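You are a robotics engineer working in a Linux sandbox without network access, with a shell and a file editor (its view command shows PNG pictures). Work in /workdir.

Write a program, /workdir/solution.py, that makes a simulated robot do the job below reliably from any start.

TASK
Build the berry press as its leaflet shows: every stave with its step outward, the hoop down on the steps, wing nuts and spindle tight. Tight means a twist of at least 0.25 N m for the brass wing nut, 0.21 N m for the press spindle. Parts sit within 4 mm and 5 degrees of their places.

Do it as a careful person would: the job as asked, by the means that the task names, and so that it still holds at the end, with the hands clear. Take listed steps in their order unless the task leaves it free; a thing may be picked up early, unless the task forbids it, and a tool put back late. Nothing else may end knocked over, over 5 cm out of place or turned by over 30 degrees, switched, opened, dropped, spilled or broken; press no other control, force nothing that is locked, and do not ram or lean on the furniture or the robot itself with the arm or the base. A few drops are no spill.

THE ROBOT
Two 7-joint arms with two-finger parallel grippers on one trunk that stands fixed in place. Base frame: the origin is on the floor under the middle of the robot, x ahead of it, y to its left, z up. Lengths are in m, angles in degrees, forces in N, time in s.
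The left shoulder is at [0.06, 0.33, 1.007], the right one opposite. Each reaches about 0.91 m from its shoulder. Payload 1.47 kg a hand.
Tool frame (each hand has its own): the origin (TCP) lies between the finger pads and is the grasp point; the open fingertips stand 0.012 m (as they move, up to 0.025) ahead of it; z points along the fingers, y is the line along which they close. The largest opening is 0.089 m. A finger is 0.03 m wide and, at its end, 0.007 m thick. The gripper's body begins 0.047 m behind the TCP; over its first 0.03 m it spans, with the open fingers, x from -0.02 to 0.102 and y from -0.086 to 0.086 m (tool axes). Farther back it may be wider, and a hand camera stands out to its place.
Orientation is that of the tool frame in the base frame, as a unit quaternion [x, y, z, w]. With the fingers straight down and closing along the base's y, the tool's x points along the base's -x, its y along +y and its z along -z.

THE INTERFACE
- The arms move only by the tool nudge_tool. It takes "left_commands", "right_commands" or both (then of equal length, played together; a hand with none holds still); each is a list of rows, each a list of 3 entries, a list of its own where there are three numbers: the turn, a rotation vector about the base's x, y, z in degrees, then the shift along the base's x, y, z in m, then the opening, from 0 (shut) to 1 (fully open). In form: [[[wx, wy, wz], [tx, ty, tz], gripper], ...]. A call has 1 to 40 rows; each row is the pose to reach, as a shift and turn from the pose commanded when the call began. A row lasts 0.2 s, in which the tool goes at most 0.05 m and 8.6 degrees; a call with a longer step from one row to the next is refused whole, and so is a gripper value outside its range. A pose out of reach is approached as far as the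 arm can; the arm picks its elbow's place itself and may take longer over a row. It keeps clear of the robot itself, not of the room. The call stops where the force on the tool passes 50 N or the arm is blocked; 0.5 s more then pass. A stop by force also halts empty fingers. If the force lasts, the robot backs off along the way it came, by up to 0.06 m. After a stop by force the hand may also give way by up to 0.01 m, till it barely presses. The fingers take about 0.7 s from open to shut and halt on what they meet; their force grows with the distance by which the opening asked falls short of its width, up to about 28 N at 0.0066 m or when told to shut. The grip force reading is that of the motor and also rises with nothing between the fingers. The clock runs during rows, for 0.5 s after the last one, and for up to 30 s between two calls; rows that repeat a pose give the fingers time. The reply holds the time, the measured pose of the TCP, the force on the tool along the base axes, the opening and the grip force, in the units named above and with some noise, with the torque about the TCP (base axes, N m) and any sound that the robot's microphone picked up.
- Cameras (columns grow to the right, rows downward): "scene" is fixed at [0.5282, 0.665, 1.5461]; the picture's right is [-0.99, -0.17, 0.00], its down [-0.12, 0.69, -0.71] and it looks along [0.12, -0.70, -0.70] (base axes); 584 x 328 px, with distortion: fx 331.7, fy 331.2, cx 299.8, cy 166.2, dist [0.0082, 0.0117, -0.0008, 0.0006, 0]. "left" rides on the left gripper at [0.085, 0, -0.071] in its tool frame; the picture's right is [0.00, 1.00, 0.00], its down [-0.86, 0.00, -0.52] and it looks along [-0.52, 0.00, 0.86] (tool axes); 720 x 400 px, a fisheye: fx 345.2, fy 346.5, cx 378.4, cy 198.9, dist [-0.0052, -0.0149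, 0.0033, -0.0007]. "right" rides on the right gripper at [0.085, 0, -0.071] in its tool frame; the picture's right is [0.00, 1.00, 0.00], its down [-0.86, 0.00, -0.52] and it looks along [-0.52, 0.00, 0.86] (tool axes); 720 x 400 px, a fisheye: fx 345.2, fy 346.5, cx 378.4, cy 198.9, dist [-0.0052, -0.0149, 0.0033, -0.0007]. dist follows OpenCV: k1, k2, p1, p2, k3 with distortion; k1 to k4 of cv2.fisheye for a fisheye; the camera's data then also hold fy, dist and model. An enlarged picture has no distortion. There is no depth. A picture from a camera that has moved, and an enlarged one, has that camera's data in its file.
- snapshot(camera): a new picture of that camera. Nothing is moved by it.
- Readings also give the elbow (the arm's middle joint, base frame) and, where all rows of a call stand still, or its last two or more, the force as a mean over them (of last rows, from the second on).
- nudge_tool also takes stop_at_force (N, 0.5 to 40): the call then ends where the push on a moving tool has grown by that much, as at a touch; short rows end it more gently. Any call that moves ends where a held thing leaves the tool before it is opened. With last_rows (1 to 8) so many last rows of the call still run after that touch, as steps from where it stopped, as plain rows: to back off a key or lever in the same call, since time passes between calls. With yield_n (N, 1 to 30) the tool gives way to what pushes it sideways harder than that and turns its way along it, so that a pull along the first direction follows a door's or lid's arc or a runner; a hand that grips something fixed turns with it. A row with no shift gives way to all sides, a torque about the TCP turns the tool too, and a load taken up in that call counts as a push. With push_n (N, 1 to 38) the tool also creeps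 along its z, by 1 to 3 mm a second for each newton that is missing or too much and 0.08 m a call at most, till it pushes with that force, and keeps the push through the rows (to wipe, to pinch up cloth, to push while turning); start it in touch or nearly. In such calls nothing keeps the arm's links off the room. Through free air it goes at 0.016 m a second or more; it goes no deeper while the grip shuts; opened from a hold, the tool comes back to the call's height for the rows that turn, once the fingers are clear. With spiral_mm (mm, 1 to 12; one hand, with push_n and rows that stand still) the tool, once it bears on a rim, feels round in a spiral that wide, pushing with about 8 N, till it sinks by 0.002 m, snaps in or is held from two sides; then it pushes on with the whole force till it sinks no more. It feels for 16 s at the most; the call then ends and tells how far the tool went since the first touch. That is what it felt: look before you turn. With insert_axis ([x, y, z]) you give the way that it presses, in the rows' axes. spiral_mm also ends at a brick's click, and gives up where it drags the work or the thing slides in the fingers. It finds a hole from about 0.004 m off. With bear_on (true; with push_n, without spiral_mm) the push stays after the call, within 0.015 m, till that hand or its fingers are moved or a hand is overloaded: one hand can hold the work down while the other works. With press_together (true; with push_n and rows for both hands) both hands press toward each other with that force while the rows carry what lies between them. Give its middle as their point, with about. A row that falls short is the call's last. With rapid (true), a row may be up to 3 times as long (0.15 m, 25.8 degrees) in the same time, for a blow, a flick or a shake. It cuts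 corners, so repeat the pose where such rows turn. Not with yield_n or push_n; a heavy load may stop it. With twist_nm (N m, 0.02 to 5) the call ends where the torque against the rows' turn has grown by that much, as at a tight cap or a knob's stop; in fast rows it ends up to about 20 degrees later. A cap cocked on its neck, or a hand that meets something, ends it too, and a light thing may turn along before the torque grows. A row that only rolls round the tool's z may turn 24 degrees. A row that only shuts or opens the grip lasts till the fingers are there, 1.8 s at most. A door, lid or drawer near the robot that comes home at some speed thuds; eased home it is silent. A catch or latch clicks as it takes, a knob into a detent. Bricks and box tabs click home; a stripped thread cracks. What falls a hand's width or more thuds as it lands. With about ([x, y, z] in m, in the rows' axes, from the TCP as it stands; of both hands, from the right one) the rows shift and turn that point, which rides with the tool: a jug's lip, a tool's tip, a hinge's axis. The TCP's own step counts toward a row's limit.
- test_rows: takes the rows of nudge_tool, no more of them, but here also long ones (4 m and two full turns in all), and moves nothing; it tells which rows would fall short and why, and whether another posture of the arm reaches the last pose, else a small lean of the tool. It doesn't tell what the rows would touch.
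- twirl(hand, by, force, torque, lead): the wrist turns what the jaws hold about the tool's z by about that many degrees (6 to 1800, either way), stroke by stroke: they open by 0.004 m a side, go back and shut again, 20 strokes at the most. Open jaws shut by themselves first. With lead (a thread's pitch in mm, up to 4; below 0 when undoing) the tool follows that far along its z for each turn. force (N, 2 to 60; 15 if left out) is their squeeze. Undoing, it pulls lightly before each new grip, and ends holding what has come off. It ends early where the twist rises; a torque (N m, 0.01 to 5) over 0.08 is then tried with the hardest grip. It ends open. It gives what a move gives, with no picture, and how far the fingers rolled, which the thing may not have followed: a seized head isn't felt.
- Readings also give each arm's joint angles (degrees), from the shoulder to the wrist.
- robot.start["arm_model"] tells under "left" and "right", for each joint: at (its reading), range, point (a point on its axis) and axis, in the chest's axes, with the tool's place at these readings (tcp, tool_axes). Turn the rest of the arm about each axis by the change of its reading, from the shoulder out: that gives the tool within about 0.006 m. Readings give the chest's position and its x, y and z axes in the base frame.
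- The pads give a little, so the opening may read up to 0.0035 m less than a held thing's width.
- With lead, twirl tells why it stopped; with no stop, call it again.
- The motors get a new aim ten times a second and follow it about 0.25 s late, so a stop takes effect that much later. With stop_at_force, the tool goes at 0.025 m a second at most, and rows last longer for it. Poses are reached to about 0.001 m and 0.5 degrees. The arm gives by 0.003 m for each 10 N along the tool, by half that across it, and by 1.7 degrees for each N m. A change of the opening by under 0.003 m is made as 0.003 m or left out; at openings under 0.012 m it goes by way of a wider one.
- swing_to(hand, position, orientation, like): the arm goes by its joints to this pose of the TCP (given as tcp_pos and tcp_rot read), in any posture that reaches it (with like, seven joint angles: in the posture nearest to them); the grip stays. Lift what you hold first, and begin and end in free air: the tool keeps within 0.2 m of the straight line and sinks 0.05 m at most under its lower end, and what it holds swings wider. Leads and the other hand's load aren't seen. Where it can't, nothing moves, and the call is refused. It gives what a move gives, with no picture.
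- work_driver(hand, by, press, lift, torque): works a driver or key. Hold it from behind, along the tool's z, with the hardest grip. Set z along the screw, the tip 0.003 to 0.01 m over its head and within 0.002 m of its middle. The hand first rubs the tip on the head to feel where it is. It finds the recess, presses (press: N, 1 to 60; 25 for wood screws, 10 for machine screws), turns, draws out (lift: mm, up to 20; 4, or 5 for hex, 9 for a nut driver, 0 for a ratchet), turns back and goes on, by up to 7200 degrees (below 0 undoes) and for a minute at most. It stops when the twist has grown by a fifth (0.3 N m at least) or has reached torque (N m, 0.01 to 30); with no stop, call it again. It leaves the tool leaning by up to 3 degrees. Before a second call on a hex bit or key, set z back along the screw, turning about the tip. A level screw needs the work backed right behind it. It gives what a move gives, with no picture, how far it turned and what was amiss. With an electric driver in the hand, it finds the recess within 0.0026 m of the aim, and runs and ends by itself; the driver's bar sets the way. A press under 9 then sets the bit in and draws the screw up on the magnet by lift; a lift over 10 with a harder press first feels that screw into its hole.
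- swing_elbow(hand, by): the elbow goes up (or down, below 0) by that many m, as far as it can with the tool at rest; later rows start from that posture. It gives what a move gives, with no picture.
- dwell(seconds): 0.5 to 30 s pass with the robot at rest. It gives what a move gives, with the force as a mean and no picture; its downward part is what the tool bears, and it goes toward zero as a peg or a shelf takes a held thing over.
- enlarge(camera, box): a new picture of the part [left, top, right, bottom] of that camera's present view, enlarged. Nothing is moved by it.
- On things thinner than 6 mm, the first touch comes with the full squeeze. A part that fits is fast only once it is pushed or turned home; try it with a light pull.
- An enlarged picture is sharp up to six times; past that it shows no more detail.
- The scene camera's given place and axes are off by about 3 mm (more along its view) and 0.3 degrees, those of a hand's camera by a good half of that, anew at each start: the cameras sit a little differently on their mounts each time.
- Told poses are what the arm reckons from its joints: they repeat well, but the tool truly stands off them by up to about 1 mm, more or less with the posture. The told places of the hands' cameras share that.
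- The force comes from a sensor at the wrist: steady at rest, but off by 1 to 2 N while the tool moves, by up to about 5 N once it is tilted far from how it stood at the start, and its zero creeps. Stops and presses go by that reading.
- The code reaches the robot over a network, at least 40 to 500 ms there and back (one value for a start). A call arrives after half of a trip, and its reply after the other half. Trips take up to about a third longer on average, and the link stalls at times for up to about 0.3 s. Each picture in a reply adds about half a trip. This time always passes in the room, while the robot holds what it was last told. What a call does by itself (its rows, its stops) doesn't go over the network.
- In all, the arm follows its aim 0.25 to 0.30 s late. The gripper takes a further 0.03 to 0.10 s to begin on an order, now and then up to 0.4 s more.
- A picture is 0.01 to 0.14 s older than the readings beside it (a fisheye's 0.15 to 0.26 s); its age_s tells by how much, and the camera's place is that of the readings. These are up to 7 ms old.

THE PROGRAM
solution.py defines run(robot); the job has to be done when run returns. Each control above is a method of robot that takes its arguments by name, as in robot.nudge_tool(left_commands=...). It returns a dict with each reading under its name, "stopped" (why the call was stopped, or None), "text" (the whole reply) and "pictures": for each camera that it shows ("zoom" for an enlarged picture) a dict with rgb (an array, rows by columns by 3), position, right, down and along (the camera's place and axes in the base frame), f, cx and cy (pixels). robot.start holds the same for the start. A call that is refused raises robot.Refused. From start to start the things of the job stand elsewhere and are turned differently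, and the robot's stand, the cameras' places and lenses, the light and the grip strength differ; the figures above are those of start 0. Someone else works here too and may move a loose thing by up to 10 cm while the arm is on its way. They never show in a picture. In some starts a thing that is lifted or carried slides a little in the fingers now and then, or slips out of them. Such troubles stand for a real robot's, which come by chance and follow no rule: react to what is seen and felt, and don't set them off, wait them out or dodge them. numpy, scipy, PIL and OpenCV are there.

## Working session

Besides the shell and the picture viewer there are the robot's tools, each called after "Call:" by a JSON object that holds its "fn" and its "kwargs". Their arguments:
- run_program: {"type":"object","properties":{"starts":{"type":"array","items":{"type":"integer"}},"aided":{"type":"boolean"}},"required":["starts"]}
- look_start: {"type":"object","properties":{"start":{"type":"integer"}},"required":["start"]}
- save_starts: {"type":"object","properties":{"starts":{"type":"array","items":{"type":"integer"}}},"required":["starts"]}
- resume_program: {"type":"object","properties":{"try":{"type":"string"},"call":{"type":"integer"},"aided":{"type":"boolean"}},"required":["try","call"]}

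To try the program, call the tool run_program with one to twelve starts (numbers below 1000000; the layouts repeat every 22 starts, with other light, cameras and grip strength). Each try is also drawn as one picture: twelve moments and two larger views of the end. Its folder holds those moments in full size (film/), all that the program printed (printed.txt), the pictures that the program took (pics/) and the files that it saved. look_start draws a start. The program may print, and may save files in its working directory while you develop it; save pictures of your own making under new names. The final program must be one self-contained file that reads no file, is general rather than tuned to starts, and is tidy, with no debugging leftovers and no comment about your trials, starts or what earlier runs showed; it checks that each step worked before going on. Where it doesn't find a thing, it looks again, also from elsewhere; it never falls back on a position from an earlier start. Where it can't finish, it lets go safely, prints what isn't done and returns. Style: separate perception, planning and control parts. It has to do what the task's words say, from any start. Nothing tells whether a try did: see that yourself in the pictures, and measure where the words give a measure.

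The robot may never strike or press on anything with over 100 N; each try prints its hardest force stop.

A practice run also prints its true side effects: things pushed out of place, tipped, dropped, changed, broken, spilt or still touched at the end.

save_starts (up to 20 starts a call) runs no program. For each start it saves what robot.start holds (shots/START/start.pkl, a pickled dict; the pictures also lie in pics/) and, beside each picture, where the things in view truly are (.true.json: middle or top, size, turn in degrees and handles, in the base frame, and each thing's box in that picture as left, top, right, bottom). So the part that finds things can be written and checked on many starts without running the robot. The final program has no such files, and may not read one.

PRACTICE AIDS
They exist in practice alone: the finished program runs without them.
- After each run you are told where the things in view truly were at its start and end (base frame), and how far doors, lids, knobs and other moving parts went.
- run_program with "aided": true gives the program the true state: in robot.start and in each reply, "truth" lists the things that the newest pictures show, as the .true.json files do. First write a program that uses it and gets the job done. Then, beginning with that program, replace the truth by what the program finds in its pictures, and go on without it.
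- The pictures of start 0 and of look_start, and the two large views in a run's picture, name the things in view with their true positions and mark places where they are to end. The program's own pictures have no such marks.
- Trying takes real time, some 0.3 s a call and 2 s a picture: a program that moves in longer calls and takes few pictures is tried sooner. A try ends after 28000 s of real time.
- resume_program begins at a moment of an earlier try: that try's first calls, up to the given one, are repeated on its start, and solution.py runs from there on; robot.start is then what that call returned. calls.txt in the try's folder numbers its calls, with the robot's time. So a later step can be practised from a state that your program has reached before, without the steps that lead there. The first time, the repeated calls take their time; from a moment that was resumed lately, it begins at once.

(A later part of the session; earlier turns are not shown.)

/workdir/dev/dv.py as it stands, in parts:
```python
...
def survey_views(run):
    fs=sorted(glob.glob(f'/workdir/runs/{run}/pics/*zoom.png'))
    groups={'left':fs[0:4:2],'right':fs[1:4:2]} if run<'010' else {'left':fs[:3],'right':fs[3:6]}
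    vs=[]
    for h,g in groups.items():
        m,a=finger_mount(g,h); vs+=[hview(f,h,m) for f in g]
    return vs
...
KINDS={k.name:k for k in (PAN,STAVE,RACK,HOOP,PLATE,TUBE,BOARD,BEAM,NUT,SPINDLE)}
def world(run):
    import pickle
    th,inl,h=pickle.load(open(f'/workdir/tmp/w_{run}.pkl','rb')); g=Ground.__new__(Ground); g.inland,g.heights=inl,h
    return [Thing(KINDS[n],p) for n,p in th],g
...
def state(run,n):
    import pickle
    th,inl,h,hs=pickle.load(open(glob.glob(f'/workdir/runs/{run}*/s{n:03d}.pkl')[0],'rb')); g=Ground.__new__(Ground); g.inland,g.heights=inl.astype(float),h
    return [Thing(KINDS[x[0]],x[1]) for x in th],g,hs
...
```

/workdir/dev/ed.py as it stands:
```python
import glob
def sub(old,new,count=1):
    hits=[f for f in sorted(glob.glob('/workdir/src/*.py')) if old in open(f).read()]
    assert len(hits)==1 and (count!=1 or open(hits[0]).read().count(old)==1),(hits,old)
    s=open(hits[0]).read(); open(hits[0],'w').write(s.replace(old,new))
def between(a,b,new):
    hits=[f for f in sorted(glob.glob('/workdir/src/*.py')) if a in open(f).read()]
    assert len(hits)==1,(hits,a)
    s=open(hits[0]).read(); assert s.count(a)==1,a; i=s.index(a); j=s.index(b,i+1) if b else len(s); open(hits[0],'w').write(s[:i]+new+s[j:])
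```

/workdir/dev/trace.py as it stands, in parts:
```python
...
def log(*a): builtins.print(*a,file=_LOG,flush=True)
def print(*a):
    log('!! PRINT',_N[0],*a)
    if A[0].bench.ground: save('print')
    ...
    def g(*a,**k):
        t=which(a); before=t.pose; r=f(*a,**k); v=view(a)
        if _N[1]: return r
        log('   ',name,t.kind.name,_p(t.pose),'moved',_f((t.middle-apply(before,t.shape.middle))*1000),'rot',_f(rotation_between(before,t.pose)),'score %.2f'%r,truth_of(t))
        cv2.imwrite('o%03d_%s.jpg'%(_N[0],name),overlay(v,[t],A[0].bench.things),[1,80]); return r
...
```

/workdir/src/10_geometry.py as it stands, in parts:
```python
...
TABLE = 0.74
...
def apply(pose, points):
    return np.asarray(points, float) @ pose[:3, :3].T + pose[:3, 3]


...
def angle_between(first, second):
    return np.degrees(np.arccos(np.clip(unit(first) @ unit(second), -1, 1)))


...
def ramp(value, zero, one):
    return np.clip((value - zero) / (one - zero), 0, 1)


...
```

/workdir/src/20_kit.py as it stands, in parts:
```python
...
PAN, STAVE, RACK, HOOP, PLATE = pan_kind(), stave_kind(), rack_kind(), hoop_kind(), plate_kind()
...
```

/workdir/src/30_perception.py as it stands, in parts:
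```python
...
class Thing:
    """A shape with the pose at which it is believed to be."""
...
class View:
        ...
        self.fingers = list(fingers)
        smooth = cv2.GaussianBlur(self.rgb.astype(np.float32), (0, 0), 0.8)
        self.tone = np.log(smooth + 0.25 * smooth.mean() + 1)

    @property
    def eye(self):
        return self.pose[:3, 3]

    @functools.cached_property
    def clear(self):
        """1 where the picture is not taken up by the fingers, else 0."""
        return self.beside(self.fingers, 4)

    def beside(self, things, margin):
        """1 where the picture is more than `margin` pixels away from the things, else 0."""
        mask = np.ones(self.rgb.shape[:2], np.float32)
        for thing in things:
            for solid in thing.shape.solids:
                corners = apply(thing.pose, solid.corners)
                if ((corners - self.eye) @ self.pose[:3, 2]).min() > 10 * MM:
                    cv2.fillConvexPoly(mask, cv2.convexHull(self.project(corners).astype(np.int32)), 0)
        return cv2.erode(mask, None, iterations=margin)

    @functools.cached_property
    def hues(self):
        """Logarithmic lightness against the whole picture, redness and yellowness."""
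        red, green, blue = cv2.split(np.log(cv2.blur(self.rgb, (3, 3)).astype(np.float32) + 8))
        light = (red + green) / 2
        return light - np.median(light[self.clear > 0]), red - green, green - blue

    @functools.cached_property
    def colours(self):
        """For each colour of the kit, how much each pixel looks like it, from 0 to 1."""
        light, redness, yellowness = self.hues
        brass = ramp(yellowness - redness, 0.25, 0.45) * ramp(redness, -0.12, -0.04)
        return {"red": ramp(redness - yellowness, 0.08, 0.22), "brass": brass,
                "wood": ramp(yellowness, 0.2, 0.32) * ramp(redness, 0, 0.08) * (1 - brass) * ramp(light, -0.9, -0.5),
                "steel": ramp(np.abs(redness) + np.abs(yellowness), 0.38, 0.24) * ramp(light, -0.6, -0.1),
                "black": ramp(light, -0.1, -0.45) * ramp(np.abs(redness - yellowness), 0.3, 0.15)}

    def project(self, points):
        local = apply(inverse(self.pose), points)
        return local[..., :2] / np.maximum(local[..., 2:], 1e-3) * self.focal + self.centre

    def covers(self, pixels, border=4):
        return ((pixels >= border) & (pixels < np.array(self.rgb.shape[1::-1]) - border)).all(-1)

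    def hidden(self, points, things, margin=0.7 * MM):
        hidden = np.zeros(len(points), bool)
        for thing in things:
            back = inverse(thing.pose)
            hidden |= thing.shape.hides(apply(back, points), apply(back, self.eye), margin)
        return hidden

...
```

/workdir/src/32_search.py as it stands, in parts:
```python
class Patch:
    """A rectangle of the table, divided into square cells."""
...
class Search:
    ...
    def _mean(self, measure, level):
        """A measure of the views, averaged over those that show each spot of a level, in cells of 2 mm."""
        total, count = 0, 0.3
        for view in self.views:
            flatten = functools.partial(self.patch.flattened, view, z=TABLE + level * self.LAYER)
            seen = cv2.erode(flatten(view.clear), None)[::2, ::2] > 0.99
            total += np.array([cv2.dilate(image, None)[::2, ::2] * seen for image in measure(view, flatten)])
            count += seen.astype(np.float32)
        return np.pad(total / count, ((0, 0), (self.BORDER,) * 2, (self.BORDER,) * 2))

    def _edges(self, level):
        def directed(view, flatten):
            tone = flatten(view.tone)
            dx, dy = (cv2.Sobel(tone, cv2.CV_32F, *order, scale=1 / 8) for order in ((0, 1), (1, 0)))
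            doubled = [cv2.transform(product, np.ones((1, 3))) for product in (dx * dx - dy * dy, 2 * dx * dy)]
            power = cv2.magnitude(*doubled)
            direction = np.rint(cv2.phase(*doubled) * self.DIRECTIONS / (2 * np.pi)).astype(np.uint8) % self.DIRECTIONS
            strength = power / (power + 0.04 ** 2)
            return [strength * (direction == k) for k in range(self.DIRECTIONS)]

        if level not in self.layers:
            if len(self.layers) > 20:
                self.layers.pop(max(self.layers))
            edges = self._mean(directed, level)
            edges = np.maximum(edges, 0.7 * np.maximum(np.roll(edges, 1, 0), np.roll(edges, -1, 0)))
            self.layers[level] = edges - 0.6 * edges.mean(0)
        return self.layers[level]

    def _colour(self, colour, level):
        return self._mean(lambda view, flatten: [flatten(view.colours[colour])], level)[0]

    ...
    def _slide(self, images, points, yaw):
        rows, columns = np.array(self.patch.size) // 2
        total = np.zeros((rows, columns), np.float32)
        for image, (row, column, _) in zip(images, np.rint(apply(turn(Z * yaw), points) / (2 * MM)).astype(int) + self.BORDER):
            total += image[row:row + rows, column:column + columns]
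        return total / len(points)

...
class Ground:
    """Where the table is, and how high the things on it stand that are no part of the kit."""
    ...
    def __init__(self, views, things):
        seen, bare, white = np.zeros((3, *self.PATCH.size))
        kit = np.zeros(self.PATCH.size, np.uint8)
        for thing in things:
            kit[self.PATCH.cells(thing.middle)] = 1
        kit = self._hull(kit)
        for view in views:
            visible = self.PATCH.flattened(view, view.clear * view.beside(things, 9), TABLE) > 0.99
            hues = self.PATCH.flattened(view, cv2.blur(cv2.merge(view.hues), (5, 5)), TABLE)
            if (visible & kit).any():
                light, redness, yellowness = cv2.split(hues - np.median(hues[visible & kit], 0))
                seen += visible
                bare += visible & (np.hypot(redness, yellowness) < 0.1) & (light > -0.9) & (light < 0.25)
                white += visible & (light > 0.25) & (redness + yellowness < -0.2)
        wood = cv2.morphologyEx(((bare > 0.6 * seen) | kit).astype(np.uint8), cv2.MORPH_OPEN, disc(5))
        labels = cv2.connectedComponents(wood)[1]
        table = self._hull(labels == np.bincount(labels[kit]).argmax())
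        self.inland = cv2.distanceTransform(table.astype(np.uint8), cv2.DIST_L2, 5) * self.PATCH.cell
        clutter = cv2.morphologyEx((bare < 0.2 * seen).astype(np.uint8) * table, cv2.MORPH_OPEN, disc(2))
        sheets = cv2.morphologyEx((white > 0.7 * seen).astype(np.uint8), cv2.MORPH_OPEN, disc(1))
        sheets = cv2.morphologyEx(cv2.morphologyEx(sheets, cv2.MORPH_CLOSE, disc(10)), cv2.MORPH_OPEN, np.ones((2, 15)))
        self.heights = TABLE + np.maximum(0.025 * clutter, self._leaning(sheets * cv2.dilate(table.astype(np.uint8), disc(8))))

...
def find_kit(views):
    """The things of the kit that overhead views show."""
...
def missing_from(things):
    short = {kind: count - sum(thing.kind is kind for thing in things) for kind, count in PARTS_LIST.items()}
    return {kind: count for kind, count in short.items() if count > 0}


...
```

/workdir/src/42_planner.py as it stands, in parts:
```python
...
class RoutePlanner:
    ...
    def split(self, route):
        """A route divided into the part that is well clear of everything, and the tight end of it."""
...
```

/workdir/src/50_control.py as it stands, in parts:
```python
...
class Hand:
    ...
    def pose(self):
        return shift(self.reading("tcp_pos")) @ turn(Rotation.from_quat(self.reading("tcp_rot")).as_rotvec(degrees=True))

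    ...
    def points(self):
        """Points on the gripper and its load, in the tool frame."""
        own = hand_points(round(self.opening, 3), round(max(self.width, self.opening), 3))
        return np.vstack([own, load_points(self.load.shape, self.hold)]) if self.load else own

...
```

Call:
{"fn": "run_program", "kwargs": {"starts": [44,45,46,47,48,49,50,51,52,53,54,55], "aided": true}}

```text
start 44: the program ran to its end; ended at 62 s after 40 calls; force stops 0; side effects: none; picture: runs/020_start44/film.png
truly, at the start (base frame, m): berry press pan middle [0.757, -0.015, 0.825], turned -93.0 degrees; oak stave middle [0.563, 0.325, 0.8], turned 1.0 degrees; oak stave middle [0.563, 0.277, 0.8], turned 1.0 degrees; oak stave middle [0.564, 0.229, 0.8], turned 1.0 degrees; oak stave middle [0.619, 0.326, 0.8], turned 1.0 degrees; oak stave middle [0.619, 0.278, 0.8], turned 1.0 degrees; oak stave middle [0.62, 0.23, 0.8], turned 1.0 degrees; oak stave middle [0.536, -0.177, 0.8], turned -180.0 degrees; oak stave middle [0.536, -0.225, 0.8], turned -180.0 degrees; oak stave middle [0.536, -0.273, 0.8], turned -180.0 degrees; oak stave middle [0.592, -0.177, 0.8], turned -180.0 degrees; oak stave middle [0.592, -0.225, 0.8], turned -180.0 degrees; oak stave middle [0.592, -0.273, 0.8], turned -180.0 degrees; steel hoop middle [0.772, 0.246, 0.748], turned -24.0 degrees; round pressing plate middle [0.739, -0.238, 0.766], turned -9.0 degrees; oak cross beam middle [0.566, 0.034, 0.754], turned -73.0 degrees
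truly, at the end (base frame, m): berry press pan middle [0.757, -0.015, 0.825], turned -93.0 degrees; oak stave middle [0.563, 0.325, 0.8], turned 1.0 degrees; oak stave middle [0.563, 0.277, 0.8], turned 1.0 degrees; oak stave middle [0.564, 0.229, 0.8], turned 1.0 degrees; oak stave middle [0.619, 0.326, 0.8], turned 1.0 degrees; oak stave middle [0.619, 0.278, 0.8], turned 1.0 degrees; oak stave middle [0.62, 0.23, 0.8], turned 1.0 degrees; oak stave middle [0.536, -0.177, 0.8], turned -180.0 degrees; oak stave middle [0.536, -0.225, 0.8], turned -180.0 degrees; oak stave middle [0.536, -0.273, 0.8], turned -180.0 degrees; oak stave middle [0.592, -0.177, 0.8], turned -180.0 degrees; oak stave middle [0.592, -0.225, 0.8], turned -180.0 degrees; oak stave middle [0.592, -0.273, 0.8], turned -180.0 degrees; steel hoop middle [0.772, 0.246, 0.748], turned -24.0 degrees; round pressing plate middle [0.739, -0.238, 0.766], turned -9.0 degrees; oak cross beam middle [0.566, 0.034, 0.754], turned -73.0 degrees

start 45: the program ran to its end; ended at 1002 s after 286 calls; force stops 0; side effects: press stave is still touched; picture: runs/020_start45/film.png
truly, at the start (base frame, m): berry press pan middle [0.768, -0.016, 0.825], turned -91.0 degrees; oak stave middle [0.575, 0.337, 0.8], turned 0.0 degrees; oak stave middle [0.575, 0.289, 0.8], turned 0.0 degrees; oak stave middle [0.575, 0.241, 0.8], turned 0.0 degrees; oak stave middle [0.631, 0.337, 0.8], turned 0.0 degrees; oak stave middle [0.631, 0.289, 0.8], turned 0.0 degrees; oak stave middle [0.631, 0.241, 0.8], turned 0.0 degrees; oak stave middle [0.543, -0.179, 0.8], turned -179.0 degrees; oak stave middle [0.544, -0.227, 0.8], turned -179.0 degrees; oak stave middle [0.544, -0.275,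 0.8], turned -179.0 degrees; oak stave middle [0.599, -0.178, 0.8], turned -179.0 degrees; oak stave middle [0.6, -0.226, 0.8], turned -179.0 degrees; oak stave middle [0.6, -0.274, 0.8], turned -179.0 degrees; steel hoop middle [0.777, 0.239, 0.748], turned -109.0 degrees; round pressing plate middle [0.725, -0.229, 0.766], turned 177.0 degrees; oak cross beam middle [0.591, 0.036, 0.754], turned -81.0 degrees
truly, at the end (base frame, m): berry press pan middle [0.595, -0.047, 0.825], turned -60.0 degrees; oak stave middle [0.536, -0.023, 0.809], turned 74.0 degrees; oak stave middle [0.586, 0.025, 0.809], turned 15.0 degrees; oak stave middle [0.652, 0.007, 0.809], turned -45.0 degrees; oak stave middle [0.67, -0.06, 0.809], turned -105.0 degrees; oak stave middle [0.554, 0.007, 0.809], turned 45.0 degrees; oak stave middle [0.621, 0.025, 0.809], turned -16.0 degrees; oak stave middle [0.553, -0.09, 0.809], turned 135.0 degrees; oak stave middle [0.621, -0.109, 0.808], turned -165.0 degrees; oak stave middle [0.651, -0.091, 0.809], turned -135.0 degrees; oak stave middle [0.536, -0.059, 0.809], turned 105.0 degrees; oak stave middle [0.584, -0.108, 0.808], turned 165.0 degrees; oak stave middle [0.552, -0.446, 1.004], turned 160.0 degrees; steel hoop middle [0.777, 0.239, 0.748], turned -109.0 degrees; round pressing plate middle [0.725, -0.229, 0.766], turned 177.0 degrees; oak cross beam middle [0.662, 0.129, 0.754], turned -20.0 degrees

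start 46: the simulator could not run this start; take another

start 47: the simulator could not run this start; take another

start 48: the simulator could not run this start; take another

start 49: the program ran to its end; ended at 829 s after 280 calls; force stops 0; side effects: press stave is still touched; picture: runs/020_start49/film.png
truly, at the start (base frame, m): berry press pan middle [0.709, 0.095, 0.825], turned -94.0 degrees; oak stave middle [0.54, 0.413, 0.8], turned 9.0 degrees; oak stave middle [0.547, 0.366, 0.8], turned 9.0 degrees; oak stave middle [0.555, 0.318, 0.8], turned 9.0 degrees; oak stave middle [0.595, 0.422, 0.8], turned 9.0 degrees; oak stave middle [0.603, 0.375, 0.8], turned 9.0 degrees; oak stave middle [0.61, 0.327, 0.8], turned 9.0 degrees; oak stave middle [0.56, -0.081, 0.8], turned -180.0 degrees; oak stave middle [0.56, -0.129, 0.8], turned -180.0 degrees; oak stave middle [0.56, -0.177, 0.8], turned -180.0 degrees; oak stave middle [0.616, -0.081, 0.8], turned -180.0 degrees; oak stave middle [0.616, -0.129, 0.8], turned -180.0 degrees; oak stave middle [0.616, -0.177, 0.8], turned -180.0 degrees; steel hoop middle [0.808, 0.369, 0.748], turned 34.0 degrees; round pressing plate middle [0.775, -0.135, 0.766], turned -123.0 degrees; oak cross beam middle [0.529, 0.115, 0.754], turned -89.0 degrees
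truly, at the end (base frame, m): berry press pan middle [0.615, 0.053, 0.825], turned -59.0 degrees; oak stave middle [0.556, 0.074, 0.809], turned 77.0 degrees; oak stave middle [0.603, 0.124, 0.809], turned 16.0 degrees; oak stave middle [0.639, 0.125, 0.809], turned -13.0 degrees; oak stave middle [0.595, 0.422, 0.8], turned 9.0 degrees; oak stave middle [0.573, 0.105, 0.809], turned 46.0 degrees; oak stave middle [0.671, 0.108, 0.809], turned -44.0 degrees; oak stave middle [0.575, 0.008, 0.809], turned 136.0 degrees; oak stave middle [0.547, -0.17, 0.996], turned -167.0 degrees; oak stave middle [0.56, -0.177, 0.8], turned -180.0 degrees; oak stave middle [0.556, 0.038, 0.809], turned 106.0 degrees; oak stave middle [0.607, -0.01, 0.808], turned 167.0 degrees; oak stave middle [0.616, -0.177, 0.8], turned -180.0 degrees; steel hoop middle [0.808, 0.369, 0.748], turned 34.0 degrees; round pressing plate middle [0.775, -0.135, 0.766], turned -123.0 degrees; oak cross beam middle [0.661, 0.249, 0.754], turned 0.0 degrees

start 50: the program ran to its end; ended at 1022 s after 395 calls; force stops 0; side effects: none; picture: runs/020_start50/film.png
truly, at the start (base frame, m): berry press pan middle [0.73, 0.1, 0.825], turned -90.0 degrees; oak stave middle [0.572, 0.427, 0.8], turned -3.0 degrees; oak stave middle [0.569, 0.379, 0.8], turned -3.0 degrees; oak stave middle [0.567, 0.331, 0.8], turned -3.0 degrees; oak stave middle [0.628, 0.424, 0.8], turned -3.0 degrees; oak stave middle [0.625, 0.376, 0.8], turned -3.0 degrees; oak stave middle [0.623, 0.328, 0.8], turned -3.0 degrees; oak stave middle [0.56, -0.079, 0.8], turned 178.0 degrees; oak stave middle [0.559, -0.127, 0.8], turned 178.0 degrees; oak stave middle [0.557, -0.175, 0.8], turned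 178.0 degrees; oak stave middle [0.616, -0.081, 0.8], turned 178.0 degrees; oak stave middle [0.615, -0.129, 0.8], turned 178.0 degrees; oak stave middle [0.613, -0.177, 0.8], turned 178.0 degrees; steel hoop middle [0.808, 0.349, 0.748], turned 115.0 degrees; round pressing plate middle [0.761, -0.131, 0.766], turned -129.0 degrees; oak cross beam middle [0.572, 0.089, 0.754], turned -94.0 degrees
truly, at the end (base frame, m): berry press pan middle [0.599, 0.061, 0.825], turned -58.0 degrees; oak stave middle [0.673, 0.086, 0.808], turned -73.0 degrees; oak stave middle [0.556, 0.113, 0.808], turned 47.0 degrees; oak stave middle [0.623, 0.133, 0.808], turned -13.0 degrees; oak stave middle [0.539, 0.082, 0.808], turned 77.0 degrees; oak stave middle [0.586, 0.132, 0.808], turned 17.0 degrees; oak stave middle [0.654, 0.116, 0.808], turned -43.0 degrees; oak stave middle [0.559, 0.015, 0.808], turned 137.0 degrees; oak stave middle [0.627, 0.0, 0.808], turned -163.0 degrees; oak stave middle [0.674, 0.05, 0.808], turned -103.0 degrees; oak stave middle [0.54, 0.046, 0.808], turned 106.0 degrees; oak stave middle [0.591, -0.001, 0.808], turned 167.0 degrees; oak stave middle [0.657, 0.019, 0.808], turned -133.0 degrees; steel hoop middle [0.606, 0.066, 0.847], turned 55.0 degrees; round pressing plate middle [0.608, 0.067, 0.782], turned -120.0 degrees; oak cross beam middle [0.607, 0.066, 0.884], turned -58.0 degrees

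start 51: the simulator could not run this start; take another

start 52: the simulator could not run this start; take another

start 53: the simulator could not run this start; take another

start 54: the simulator could not run this start; take another

start 55: the program ran to its end; ended at 942 s after 317 calls; force stops 0; side effects: press sleeve is still touched; picture: runs/020_start55/film.png
truly, at the start (base frame, m): berry press pan middle [0.751, 0.102, 0.825], turned -91.0 degrees; oak stave middle [0.561, 0.401, 0.8], turned -12.0 degrees; oak stave middle [0.551, 0.354, 0.8], turned -12.0 degrees; oak stave middle [0.541, 0.307, 0.8], turned -12.0 degrees; oak stave middle [0.616, 0.39, 0.8], turned -12.0 degrees; oak stave middle [0.606, 0.343, 0.8], turned -12.0 degrees; oak stave middle [0.596, 0.296, 0.8], turned -12.0 degrees; oak stave middle [0.549, -0.088, 0.8], turned 173.0 degrees; oak stave middle [0.543, -0.136, 0.8], turned 173.0 degrees; oak stave middle [0.537, -0.183, 0.8], turned 173.0 degrees; oak stave middle [0.604, -0.095, 0.8], turned 173.0 degrees; oak stave middle [0.598, -0.143, 0.8], turned 173.0 degrees; oak stave middle [0.592, -0.19, 0.8], turned 173.0 degrees; steel hoop middle [0.783, 0.356, 0.748], turned 61.0 degrees; round pressing plate middle [0.729, -0.157, 0.766], turned -7.0 degrees; oak cross beam middle [0.568, 0.085, 0.754], turned -85.0 degrees
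truly, at the end (base frame, m): berry press pan middle [0.596, 0.07, 0.825], turned -57.0 degrees; oak stave middle [0.669, 0.096, 0.809], turned -73.0 degrees; oak stave middle [0.552, 0.122, 0.808], turned 48.0 degrees; oak stave middle [0.618, 0.143, 0.808], turned -12.0 degrees; oak stave middle [0.536, 0.089, 0.808], turned 78.0 degrees; oak stave middle [0.582, 0.141, 0.808], turned 18.0 degrees; oak stave middle [0.65, 0.127, 0.808], turned -43.0 degrees; oak stave middle [0.558, 0.024, 0.808], turned 138.0 degrees; oak stave middle [0.625, 0.009, 0.808], turned -162.0 degrees; oak stave middle [0.671, 0.061, 0.809], turned -102.0 degrees; oak stave middle [0.538, 0.054, 0.808], turned 108.0 degrees; oak stave middle [0.589, 0.008, 0.808], turned 168.0 degrees; oak stave middle [0.655, 0.029, 0.809], turned -132.0 degrees; steel hoop middle [0.602, 0.076, 0.847], turned 58.0 degrees; round pressing plate middle [0.605, 0.076, 0.782], turned -8.0 degrees; oak cross beam middle [0.679, 0.23, 0.754], turned 0.0 degrees
```

```bash
cd /workdir && ls runs | grep 020; free -m; python dev/sum.py 020_start44,020_start45,020_start49,020_start50,020_start55 | cut -c1-400; ls runs/020_start46 | head
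```

```text
020_start44
020_start45
020_start46
020_start47
020_start48
020_start49
020_start50
020_start51
020_start52
020_start53
020_start54
020_start55
               total        used        free      shared  buff/cache   available
Mem:            3984         347        3506          13         354        3637
Swap:              0           0           0
===== 020_start44
 
   PRINT 40 Stopped, because not found: beam. Not done: stave 1, stave 2, stave 3, stave 4, stave 5, stave 6, stave 7, stave 8, stave 9, stave 10, stave 11, stave 12, hoop, plate, tube 1, tube 2, beam, wing nut 1, wing nut 2, spindle.
   
===== 020_start45
20 27 47 54 67
82 stave 2 real 1100 cpu 100 | ref0.95 reg0.96 hel0.96 #79SPIRAL- reg0.93 sea0.90(3mm)
96 110 124 139 153 167 181
232 stave 10 real 1656 cpu 147 | ref0.94 reg0.91 hel0.88(17mm) reg0.90 hel0.83 #196SPIRAL- #197SHORT reg0.89 hel0.67(9mm) reg0.99 hel0.55(6mm) 
   PRINT 202 Setback: stave 10 did not go in.
    hel0.32 
    TRACK stave * (507.2 -493.0 750.7 y95.5 t89.3) moved 19.2 -3.1 -41.6 like 0.80 TRUTH d -0.3 -2.3 -0.7 dyaw -135.5 tilt 90
    ref0.94 reg0.91 hel0.88 reg0.83 hel0.86 reg0.92 hel0.81 reg0.91 sea0.93
247 ref0.92 hel0.84 ref0.94 
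   PRINT 267 Setback: the robot refused a move: it found no way there; nothing moved.
    
   PRINT 268 Setback: the robot refused a move: it found no way there; nothing moved.
    
   PRINT 269 Setback: the robot refused a move: it found no way there; nothing moved.
    
   PRINT 270 Setback: the robot refused a move: it found no way there; nothing moved.
    [right hand out of reach, approached as far as the arm can: row 7 (row 7: joint 1, 6 at its end (1 is a] 
   PRINT 271 Setback: the robot refused a move: it found no way there; nothing moved.
    #272SHORT [right hand out of reach, approached as far as the arm can: row 4 (row 4: joint 1, 6 at its end (1 is a] 
   PRINT 272 Setback: the robot refused a move: it found no way there; nothing moved.
    #273SHORT [right hand out of reach, approached as far as the arm can: row 4 (row 4: joint 1, 6 at its end (1 is a] 
   PRINT 273 Setback: the robot refused a move: it found no way there; nothing moved.
    #274SHORT [right hand out of reach, approached as far as the arm can: row 3 (row 3: joint 1, 6 at its end (1 is a] 
   PRINT 274 Setback: the robot refused a move: it found no way there; nothing moved.
    
   PRINT 274 Stopped, because the robot refused a move: it found no way there; nothing moved. Not done: stave 12, hoop, plate, tube 1, tube 2, beam, wing nut 1, wing nut 2, spindle.
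    #275SHORT [right hand out of reach, approached as far as the arm can: row 3 (row 3: joint 1, 6 at its end (1 is a] #276SHORT [right hand out of reach, approached as far as the arm can: row 3 (row 3: joint 1, 6 at its end (1 is a]
===== 020_start49
20 27 46 53
144 stave 1 real 1370 cpu 98 | ref0.88 reg0.63 hel0.81 #64SPIRAL- reg0.63 hel0.81 #70SPIRAL- reg0.63 hel0.76 #76SPIRAL- reg0.63 hel0.84 #82SPIRAL- 
   PRINT 83 Setback: stave 1 did not go in.
    hel0.92(3mm) 
    TRACK stave * (620.5 208.7 742.8 y-22.3 t0.2) moved 0.3 -0.5 -0.4 like 0.68 TRUTH d -0.6 -0.3 2.3 dyaw -2.3 tilt 0
    ref0.84 reg0.66 hel0.86(4mm) reg0.72 hel0.79 #107SPIRAL- reg0.74 hel0.79 #113SPIRAL- reg0.83 hel0.75 #119SPIRAL- 
   PRINT 120 Setback: stave 1 did not go in.
    hel0.92(6mm) 
    TRACK stave * (641.6 209.3 738.5 y0.3 t0.1) moved 1.0 -0.5 0.3 like 0.89 TRUTH d -0.4 0.4 -2.0 dyaw 0.3 tilt 0
    ref0.90 reg0.91 hel0.85 reg0.88 sea0.90
158 172 186 200 215 230 245 ref0.94 reg0.91 hel0.70(8mm) reg0.92 hel0.65(12mm) reg0.69 hel0.46 #261SHORT [right hand out of reach, approached as far as the arm can: row 1 (row 1: the arm is stretched; short b] #262SHORT [right hand out of reach, approached as far as the arm can: row 3 (row 3: the arm is stretched; short b] #263SPIRAL- [right hand out of reach, approached as far as the arm can: row
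   PRINT 270 Setback: stave 9 did not go in.
    [right hand out of reach, approached as far as the arm can: row 6 (row 6: joint 4 at its end (1 is at t] 
   PRINT 271 Setback: the hand was held up on its way.
    #272SHORT [right hand out of reach, approached as far as the arm can: row 3 (row 3: joint 4 at its end (1 is at t] 
   PRINT 272 Setback: the hand was held up on its way.
    #273SHORT [right hand out of reach, approached as far as the arm can: row 3 (row 3: joint 4 at its end (1 is at t] 
   PRINT 273 Setback: the hand was held up on its way.
    #274SHORT [right hand out of reach, approached as far as the arm can: row 3 (row 3: joint 4 at its end (1 is at t] 
   PRINT 274 Setback: the hand was held up on its way.
    #275SHORT [right hand out of reach, approached as far as the arm can: row 3 (row 3: joint 4 at its end (1 is at t] 
   PRINT 275 Setback: the hand was held up on its way.
    #276SHORT [right hand out of reach, approached as far as the arm can: row 3 (row 3: joint 4 at its end (1 is at t] 
   PRINT 276 Setback: the hand was held up on its way.
    #277SHORT [right hand out of reach, approached as far as the arm can: row 3 (row 3: joint 4 at its end (1 is at t] 
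   PRINT 277 Setback: the hand was held up on its way.
    #278SHORT [right hand out of reach, approached as far as the arm can: row 3 (row 3: joint 4 at its end (1 is at t] 
   PRINT 278 Setback: the hand was held up on its way.
    
   PRINT 278 Stopped, because the hand was held up on its way. Not done: stave 9, stave 10, stave 11, stave 12, hoop, plate, tube 1, tube 2, beam, wing nut 1, wing nut 2, spindle.
    #279SHORT [right hand out of reach, approached as far as the arm can: row 3 (row 3: joint 4 at its end (1 is at t] #280SHORT [right hand out of reach, approached as far as the arm can: row 5 (row 5: joint 4 at its end (1 is at t]
===== 020_start50
20 27 46 53 66 80 94 108 123 138 153 169 183 197 211 226 239 253 267 281 295
310 wing nut 1 real 1849 cpu 162 | ref0.98 reg0.89 hel0.96 #307SPIRAL+ reg0.89 sea0.96
 reg0.91 sea0.97 .01 z924.7 
   PRINT 320 Setback: the robot refused a move: row 1 steps farther than a row can; nothing moved.
    #321SHORT reg0.90 sea0.97 
   PRINT 329 Setback: the robot refused a move: row 1 steps farther than a row can; nothing moved.
    reg0.87 sea0.99 
   PRINT 337 Setback: the robot refused a move: row 1 steps farther than a row can; nothing moved.
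    reg0.86 sea0.98 
   PRINT 345 Setback: the robot refused a move: row 1 steps farther than a row can; nothing moved.
    reg0.90 sea0.99 
   PRINT 353 Setback: the robot refused a move: row 1 steps farther than a row can; nothing moved.
    reg0.84 sea0.98 
   PRINT 361 Setback: the robot refused a move: row 1 steps farther than a row can; nothing moved.
    reg0.89 sea0.99 
   PRINT 369 Setback: the robot refused a move: row 1 steps farther than a row can; nothing moved.
    reg0.90 sea0.98 
   PRINT 377 Setback: the robot refused a move: row 1 steps farther than a row can; nothing moved.
    reg0.89 sea0.99 
   PRINT 385 Setback: the robot refused a move: row 1 steps farther than a row can; nothing moved.
    
   PRINT 385 Stopped, because the robot refused a move: row 1 steps farther than a row can; nothing moved. Not done: wing nut 1, wing nut 2, spindle.
   
===== 020_start55
20
33 lift_beam  real 838 cpu 91 | ref0.04 
   PRINT 22 Setback: the beam is not where it was.
    
    TRACK beam * (545.9 139.7 741.2 y94.5 t0.0) moved -22.2 55.5 2.1 like 0.81 TRUTH d 0.9 -1.3 1.2 dyaw -0.5 tilt 0
    ref0.94
53 draw_pan_near  real 973 cpu 127 | ref0.73 
    TRACK pan * (605.2 74.7 739.7 y-57.6 t0.1) moved 0.9 5.3 -6.9 like 0.87 TRUTH d 0.3 -1.3 0.2 dyaw 0.4 tilt 0
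    
    TRACK beam  (678.0 306.6 890.6 y179.7 t0.4) moved -2.8 -3.6 -0.3 like 0.41 TRUTH d -0.0 -3.3 2.6 dyaw -0.3 tilt 0
   
60 73
91 stave 2 real 1153 cpu 135 | ref0.93 reg0.95 hel0.97(4mm) reg0.95 hel0.93 #88SPIRAL- reg0.90 sea0.87(3mm)
105 119
135 stave 5 real 1321 cpu 142 | ref0.88 reg0.92 hel0.93 #132SPIRAL- reg0.91 sea0.80
150 165 181 196 210 225 239
256 hoop real 1703 cpu 171 | ref0.84 reg0.90 hel0.92 reg0.89 sea0.68(18mm) 
   PRINT 252 Setback: hoop is not seen in its place.
    
    TRACK hoop * (603.1 76.5 841.5 y-145.5 t3.0) moved -2.2 2.4 -1.9 like 0.92 TRUTH d 1.1 -0.1 2.5 dyaw -0.0 tilt 0
   
270 ref0.96 reg0.86 hel0.88 reg0.87 sea0.98 
   PRINT 284 Setback: tube 1 is not seen in its place.
    
    TRACK tube * (301.0 18.9 757.2 y178.5 t88.9) moved -243.1 -100.6 -63.5 like 0.56
    ref0.94 reg0.85 hel0.83 #301SPIRAL- #302SHORT reg0.86 hel0.80 #307SPIRAL- #308SHORT reg0.85 hel0.87(5mm) reg0.85 hel0.85 #315SPIRAL- 
   PRINT 316 Setback: tube 1 did not go in.
    
   PRINT 316 Stopped, because there is no room to put the tube down. Not done: tube 1, tube 2, beam, wing nut 1, wing nut 2, spindle.
   
log.txt
pics
printed.txt
solution.py
```

View /workdir/tmp/m.png

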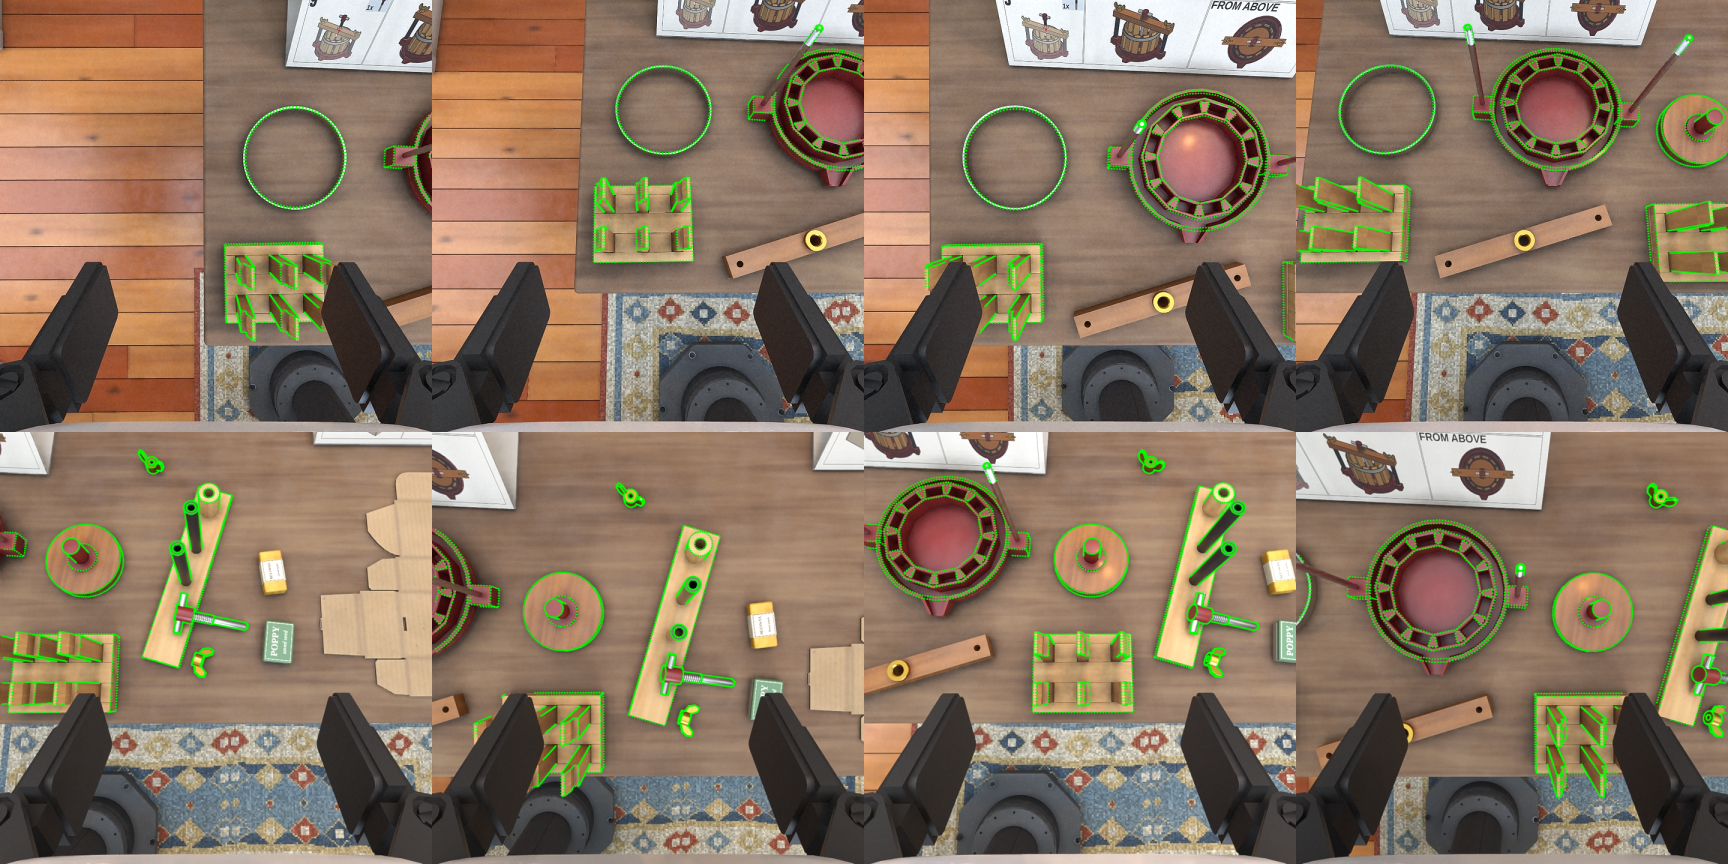

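```bash
cd /workdir && cat > tmp/col.py <<'E'
exec(open('dev/dv.py').read())
import pickle,os
LEAST_LIKENESS=.1
for r in sorted(glob.glob('runs/019*')+glob.glob('runs/020*'))[int(sys.argv[1])::2]:
    r=r[5:]; vs=runviews(r,0,20)
    if os.path.exists(f'runs/{r}/s020.pkl'): th=state(r,20)[0]
    else: th=find_kit(vs)
    pickle.dump([(t.kind.name,t.pose) for t in th],open(f'tmp/k_{r}.pkl','wb'))
E
export OMP_NUM_THREADS=1; python tmp/col.py 0 & python tmp/col.py 1; wait
cat > tmp/col2.py <<'E'
exec(open('dev/dv.py').read())
import pickle
D={}
for f in sorted(glob.glob('tmp/k_*.pkl'))+sorted(glob.glob('tmp/w_*.pkl')):
    r=f[6:-4]
    if 'k_' in f: th=[Thing(KINDS[n],p) for n,p in pickle.load(open(f,'rb'))]; vs=runviews(r,0,20)
    else: th=world(r)[0]; vs=survey_views(r)
    for i,v in enumerate(vs):
        H=np.dstack(v.hues); d={}
        fm=cv2.erode(1-v.clear,None,iterations=14)>0; fm[690:]=0
        d['finger']=np.median(H[fm],0); d['all']=np.median(H[v.clear>0],0)
        P=Patch((.54,-.42),(.84,.36),.01).points(TABLE).reshape(-1,3); u=v.project(P); u=u[v.covers(u)&~v.hidden(P,th+v.fingers)].astype(int); d['table']=np.median(H[u[:,1],u[:,0]],0)
        for t in th:
            for c,p in t.kind.paint.items():
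                P=apply(t.pose,p); u=v.project(P); u=np.rint(u[v.covers(u)&~v.hidden(P,[o for o in th+v.fingers if o is not t])]).astype(int)
                if len(u)>3: d[t.kind.name+' '+c]=np.median(H[u[:,1],u[:,0]],0)
        D[r,i]=d
pickle.dump(D,open('tmp/hues.pkl','wb'))
for k in sorted({k for d in D.values() for k in d}):
    o='%-16s'%k
    for ref in (None,'finger','table'):
        a=np.array([d[k]-(d[ref] if ref else 0) for d in D.values() if k in d])
        o+=' | '+' '.join('%5.2f±%.3f'%(m,s) for m,s in zip(a.mean(0),a.std(0)))
    print(o)
E
python tmp/col2.py
```

```text
all              |  0.00±0.000  0.22±0.046  0.22±0.044 |  0.99±0.060  0.13±0.024  0.14±0.014 |  0.03±0.030  0.01±0.021  0.00±0.012
beam brass       |  0.52±0.165  0.14±0.080  0.73±0.147 |  1.49±0.176  0.04±0.081  0.64±0.151 |  0.54±0.168 -0.08±0.073  0.51±0.147
beam wood        |  0.27±0.048  0.31±0.043  0.32±0.060 |  1.24±0.048  0.21±0.023  0.23±0.039 |  0.28±0.043  0.09±0.016  0.10±0.035
board wood       |  0.45±0.061  0.19±0.049  0.35±0.041 |  1.46±0.048  0.09±0.051  0.27±0.025 |  0.48±0.043 -0.03±0.043  0.13±0.021
finger           | -0.99±0.060  0.10±0.041  0.08±0.042 |  0.00±0.000  0.00±0.000  0.00±0.000 | -0.96±0.056 -0.12±0.016 -0.13±0.011
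hoop steel       |  0.29±0.139  0.05±0.040  0.05±0.035 |  1.25±0.152 -0.05±0.031 -0.04±0.030 |  0.31±0.146 -0.17±0.028 -0.17±0.028
pan red          | -0.28±0.182  0.48±0.111  0.02±0.045 |  0.69±0.198  0.39±0.103 -0.06±0.022 | -0.27±0.180  0.27±0.099 -0.20±0.020
plate red        | -0.15±0.243  0.68±0.163  0.09±0.062 |  0.85±0.243  0.58±0.162  0.01±0.049 | -0.12±0.236  0.46±0.156 -0.13±0.045
plate wood       |  0.18±0.077  0.33±0.044  0.33±0.058 |  1.17±0.068  0.24±0.030  0.25±0.043 |  0.20±0.056  0.12±0.022  0.11±0.038
rack wood        |  0.32±0.060  0.24±0.044  0.38±0.045 |  1.31±0.075  0.14±0.028  0.29±0.023 |  0.35±0.056  0.02±0.022  0.16±0.018
spindle red      | -0.15±0.137  0.66±0.120  0.05±0.044 |  0.87±0.136  0.57±0.117 -0.04±0.026 | -0.11±0.138  0.45±0.117 -0.17±0.023
spindle steel    |  0.32±0.178  0.04±0.039  0.05±0.040 |  1.34±0.183 -0.06±0.038 -0.04±0.036 |  0.36±0.180 -0.18±0.034 -0.17±0.033
stave wood       | -0.02±0.177  0.35±0.053  0.49±0.059 |  0.97±0.172  0.25±0.038  0.41±0.038 |  0.01±0.169  0.13±0.035  0.27±0.037
table            | -0.03±0.030  0.22±0.040  0.22±0.042 |  0.96±0.056  0.12±0.016  0.13±0.011 |  0.00±0.000  0.00±0.000  0.00±0.000
tube black       | -0.73±0.458  0.20±0.103  0.18±0.086 |  0.29±0.460  0.11±0.089  0.10±0.077 | -0.69±0.462 -0.01±0.095 -0.04±0.080
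wing nut brass   |  0.23±0.270  0.19±0.109  0.73±0.202 |  1.24±0.284  0.09±0.117  0.65±0.203 |  0.26±0.273 -0.03±0.110  0.51±0.200
```

```bash
cd /workdir && python - <<'E'
exec(open('dev/ed.py').read())
between('''    @functools.cached_property
    def hues(self):''','    def project(self','''    def hues(self):
        """Logarithmic lightness against the whole picture, and redness and yellowness against the grey fingers."""
        red, green, blue = cv2.split(np.log(cv2.blur(self.rgb, (3, 3)).astype(np.float32) + 8))
        light, redness, yellowness = (red + green) / 2, red - green, green - blue
        grey = cv2.dilate(self.clear, None, iterations=14) == 0
        return light - np.median(light[self.clear > 0]), redness - np.median(redness[grey]), yellowness - np.median(yellowness[grey])

    @functools.cached_property
    def colours(self):
        """For each colour of the kit, how much each pixel looks like it, in per cent."""
        light, redness, yellowness = self.hues()
        brass = ramp(yellowness - redness, 0.25, 0.45) * ramp(redness, -0.22, -0.14)
        shares = {"red": ramp(redness - yellowness, 0.06, 0.2), "brass": brass,
                  "wood": ramp(yellowness, 0.08, 0.16) * ramp(redness + yellowness, 0.24, 0.34) * (1 - brass) * ramp(light, -0.9, -0.5),
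                  "steel": ramp(np.abs(redness + 0.05) + np.abs(yellowness + 0.04), 0.29, 0.15) * ramp(light, -0.6, -0.1),
                  "black": ramp(light, -0.1, -0.45) * ramp(np.abs(redness - yellowness), 0.3, 0.15)}
        return {colour: (100 * share).astype(np.uint8) for colour, share in shares.items()}

''')
sub("mask = np.ones(self.rgb.shape[:2], np.float32)","mask = np.ones(self.rgb.shape[:2], np.uint8)")
sub("seen = cv2.erode(flatten(view.clear), None)[::2, ::2] > 0.99","seen = cv2.erode(flatten(view.clear), None, iterations=2)[::2, ::2]")
sub("view.clear * view.beside(things, 9), TABLE) > 0.99","view.clear * view.beside(things, 9), TABLE) > 0")
sub("cv2.merge(view.hues)","cv2.merge(view.hues())")
sub('''            if len(self.layers) > 20:
                self.layers.pop(max(self.layers))
''','')
sub("self.layers[level] = edges - 0.6 * edges.mean(0)","self.layers[level] = np.rint(100 * edges - 60 * edges.mean(0)).astype(np.int8)")
sub("[flatten(view.colours[colour])], level)[0]","[flatten(view.colours[colour]).astype(np.float32)], level)[0].astype(np.int8)")
sub("total = np.zeros((rows, columns), np.float32)","total = np.zeros((rows, columns), np.int16)")
sub("return total / len(points)","return total / np.float32(100 * len(points))")
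E
cat > dev/allfind.py <<'E'
exec(open('dev/dv.py').read())
import pickle,resource
for f in (sorted(glob.glob('tmp/k_*.pkl'))+sorted(glob.glob('tmp/w_*.pkl')))[int(sys.argv[1])::2]:
    r=f[6:-4]; vs=runviews(r,0,20) if 'k_' in f else survey_views(r); t0=time.process_time()
    th=find_kit(vs); g=Ground(vs,th)
    pickle.dump(([(t.kind.name,t.pose) for t in th],g.inland,g.heights),open(f'tmp/W_{int(r.split("start")[1])%22:02d}.pkl','wb'))
    print(r,{k.name:v for k,v in missing_from(th).items()} or '',' '.join('%s%.2f%s'%(t.kind.name[:2],t.likeness,'/%d'%angle_between(t.pose[:3,2],Z) if t.pose[2,2]<.99 else '') for t in th if t.kind is not STAVE),'st %.2f'%min(t.likeness for t in th if t.kind is STAVE),'%ds %dMB'%(time.process_time()-t0,resource.getrusage(resource.RUSAGE_SELF).ru_maxrss//1024),flush=True)
E
export OMP_NUM_THREADS=1; python dev/allfind.py 0 & python dev/allfind.py 1; wait
```

```text
019_start35  pa0.75 ho0.76 pl0.63 be0.81 ra0.81 ra0.70 bo0.74 tu0.79 tu0.78 sp0.44/85 wi0.78 wi0.77 st 0.71 32s 285MB
019_start36  pa0.70 ho0.90 pl0.57 be0.82 ra0.81 ra0.61 bo0.77 tu0.83 tu0.79 sp0.61/87 wi0.83 wi0.64 st 0.65 34s 284MB
019_start39  pa0.73 ho0.72 pl0.64 be0.80 ra0.76 ra0.73 bo0.75 tu0.83 tu0.83 sp0.56/84 wi0.78 wi0.75 st 0.72 30s 295MB
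019_start40  pa0.70 ho0.80 pl0.60 be0.76 ra0.79 ra0.53 bo0.64 tu0.79 tu0.79 sp0.36/87 wi0.81 wi0.70 st 0.51 31s 295MB
020_start44  pa0.78 ho0.81 pl0.60 be0.89 ra0.77 ra0.81 bo0.75 tu0.88 tu0.85 sp0.58/78 wi0.80 wi0.75/89 st 0.78 32s 297MB
020_start45  pa0.66 ho0.80 pl0.57 be0.75 ra0.81 ra0.67 bo0.46 tu0.81 tu0.80 sp0.50/96 wi0.72 wi0.71 st 0.68 32s 298MB
020_start46  pa0.86 ho0.87 pl0.69 be0.91 ra0.85 ra0.72 bo0.74 tu0.89 tu0.87 sp0.66/84 wi0.85 wi0.79 st 0.80 32s 297MB
020_start47  pa0.76 ho0.79 pl0.57 be0.81 ra0.74 ra0.65 bo0.76 tu0.87 tu0.83 sp0.51/85 wi0.83 wi0.80 st 0.69 32s 298MB
020_start48  pa0.72 ho0.75 pl0.57 be0.87 ra0.78 ra0.65 bo0.72 tu0.77 tu0.76 sp0.52/87 wi0.78 wi0.72 st 0.65 33s 301MB
020_start49  pa0.82 ho0.71 pl0.73 be0.89 ra0.75 ra0.75 bo0.80 tu0.86 tu0.86 sp0.61/88 wi0.87 wi0.84 st 0.68 32s 298MB
020_start50  pa0.64 ho0.72 pl0.58 be0.67 ra0.59 ra0.59 bo0.70 tu0.82 tu0.82 sp0.55/94 wi0.84 wi0.72 st 0.62 32s 301MB
020_start51  pa0.74 ho0.71 pl0.59 be0.80 ra0.72 ra0.60 bo0.62 tu0.73 tu0.66 sp0.48/84 wi0.68 wi0.67 st 0.64 33s 298MB
020_start52  pa0.71 ho0.74 pl0.61 be0.81 ra0.70 ra0.77 bo0.68 tu0.84 tu0.83 sp0.53/94 wi0.85 wi0.81 st 0.71 32s 301MB
020_start53  pa0.82 ho0.73 pl0.66 be0.85 ra0.79 ra0.67 bo0.47 tu0.85 tu0.81 sp0.51/85 wi0.77 wi0.76 st 0.77 34s 298MB
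020_start54  pa0.68 ho0.72 pl0.60 be0.70 ra0.81 ra0.67 bo0.77 tu0.85 tu0.83 sp0.62/86 wi0.84 wi0.73 st 0.66 35s 301MB
020_start55  pa0.75 ho0.75 pl0.58 be0.78 ra0.70 ra0.75 bo0.71 tu0.74 tu0.72 sp0.40/83 wi0.77 wi0.72 st 0.76 33s 298MB
009_start22  pa0.88 ho0.82 pl0.70 be0.91 ra0.77 ra0.74 bo0.81 tu0.95 tu0.45 sp0.55/89 wi0.89 wi0.68/99 st 0.73 18s 301MB
009_start23  pa0.89 ho0.85 pl0.68 be0.92 ra0.68 ra0.76 bo0.40 tu0.89 tu0.85 sp0.52/92 wi0.84 wi0.84 st 0.74 19s 298MB
009_start24  pa0.70 ho0.67 pl0.59 be0.80 ra0.79 ra0.51 bo0.72 tu0.86 tu0.83 sp0.53/88 wi0.86 wi0.84 st 0.59 18s 301MB
009_start25  pa0.84 ho0.90 pl0.68 be0.86 ra0.82 ra0.62 bo0.74 tu0.83 tu0.73 sp0.62/86 wi0.87 wi0.78 st 0.76 18s 298MB
009_start26  pa0.88 ho0.87 pl0.73 be0.91 ra0.71 ra0.79 bo0.71 tu0.82 tu0.79 sp0.54/85 wi0.84 wi0.80 st 0.61 18s 301MB
009_start27  pa0.75 ho0.95 pl0.65 be0.87 ra0.79 ra0.56 bo0.64 tu0.85 tu0.83 sp0.56/85 wi0.86 wi0.83 st 0.34 25s 298MB
009_start28  pa0.73 ho0.78 pl0.64 be0.68 ra0.80 ra0.65 bo0.67 tu0.86 tu0.81 sp0.51/96 wi0.85 wi0.77 st 0.62 18s 301MB
009_start30  pa0.74 ho0.80 pl0.68 be0.82 ra0.76 ra0.67 bo0.71 tu0.79 tu0.75 sp0.59/84 wi0.85 wi0.84 st 0.35 19s 298MB
009_start32  pa0.86 ho0.72 pl0.73 be0.84 ra0.70 ra0.75 bo0.85 tu0.87 tu0.87 sp0.64/90 wi0.80 wi0.78 st 0.76 20s 301MB
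010_start29  pa0.78 ho0.82 pl0.58 be0.78 ra0.68 ra0.80 bo0.67 tu0.88 tu0.82 sp0.59/85 wi0.87 wi0.77 st 0.73 25s 298MB
010_start33  pa0.88 ho0.86 pl0.67 be0.94 ra0.85 ra0.75 bo0.75 tu0.86 tu0.80 sp0.48/86 wi0.87 wi0.85 st 0.84 26s 301MB
011_start31  pa0.88 ho0.82 pl0.73 be0.93 ra0.74 ra0.86 bo0.83 tu0.88 tu0.86 sp0.65/86 wi0.86 wi0.83 st 0.83 27s 298MB
```

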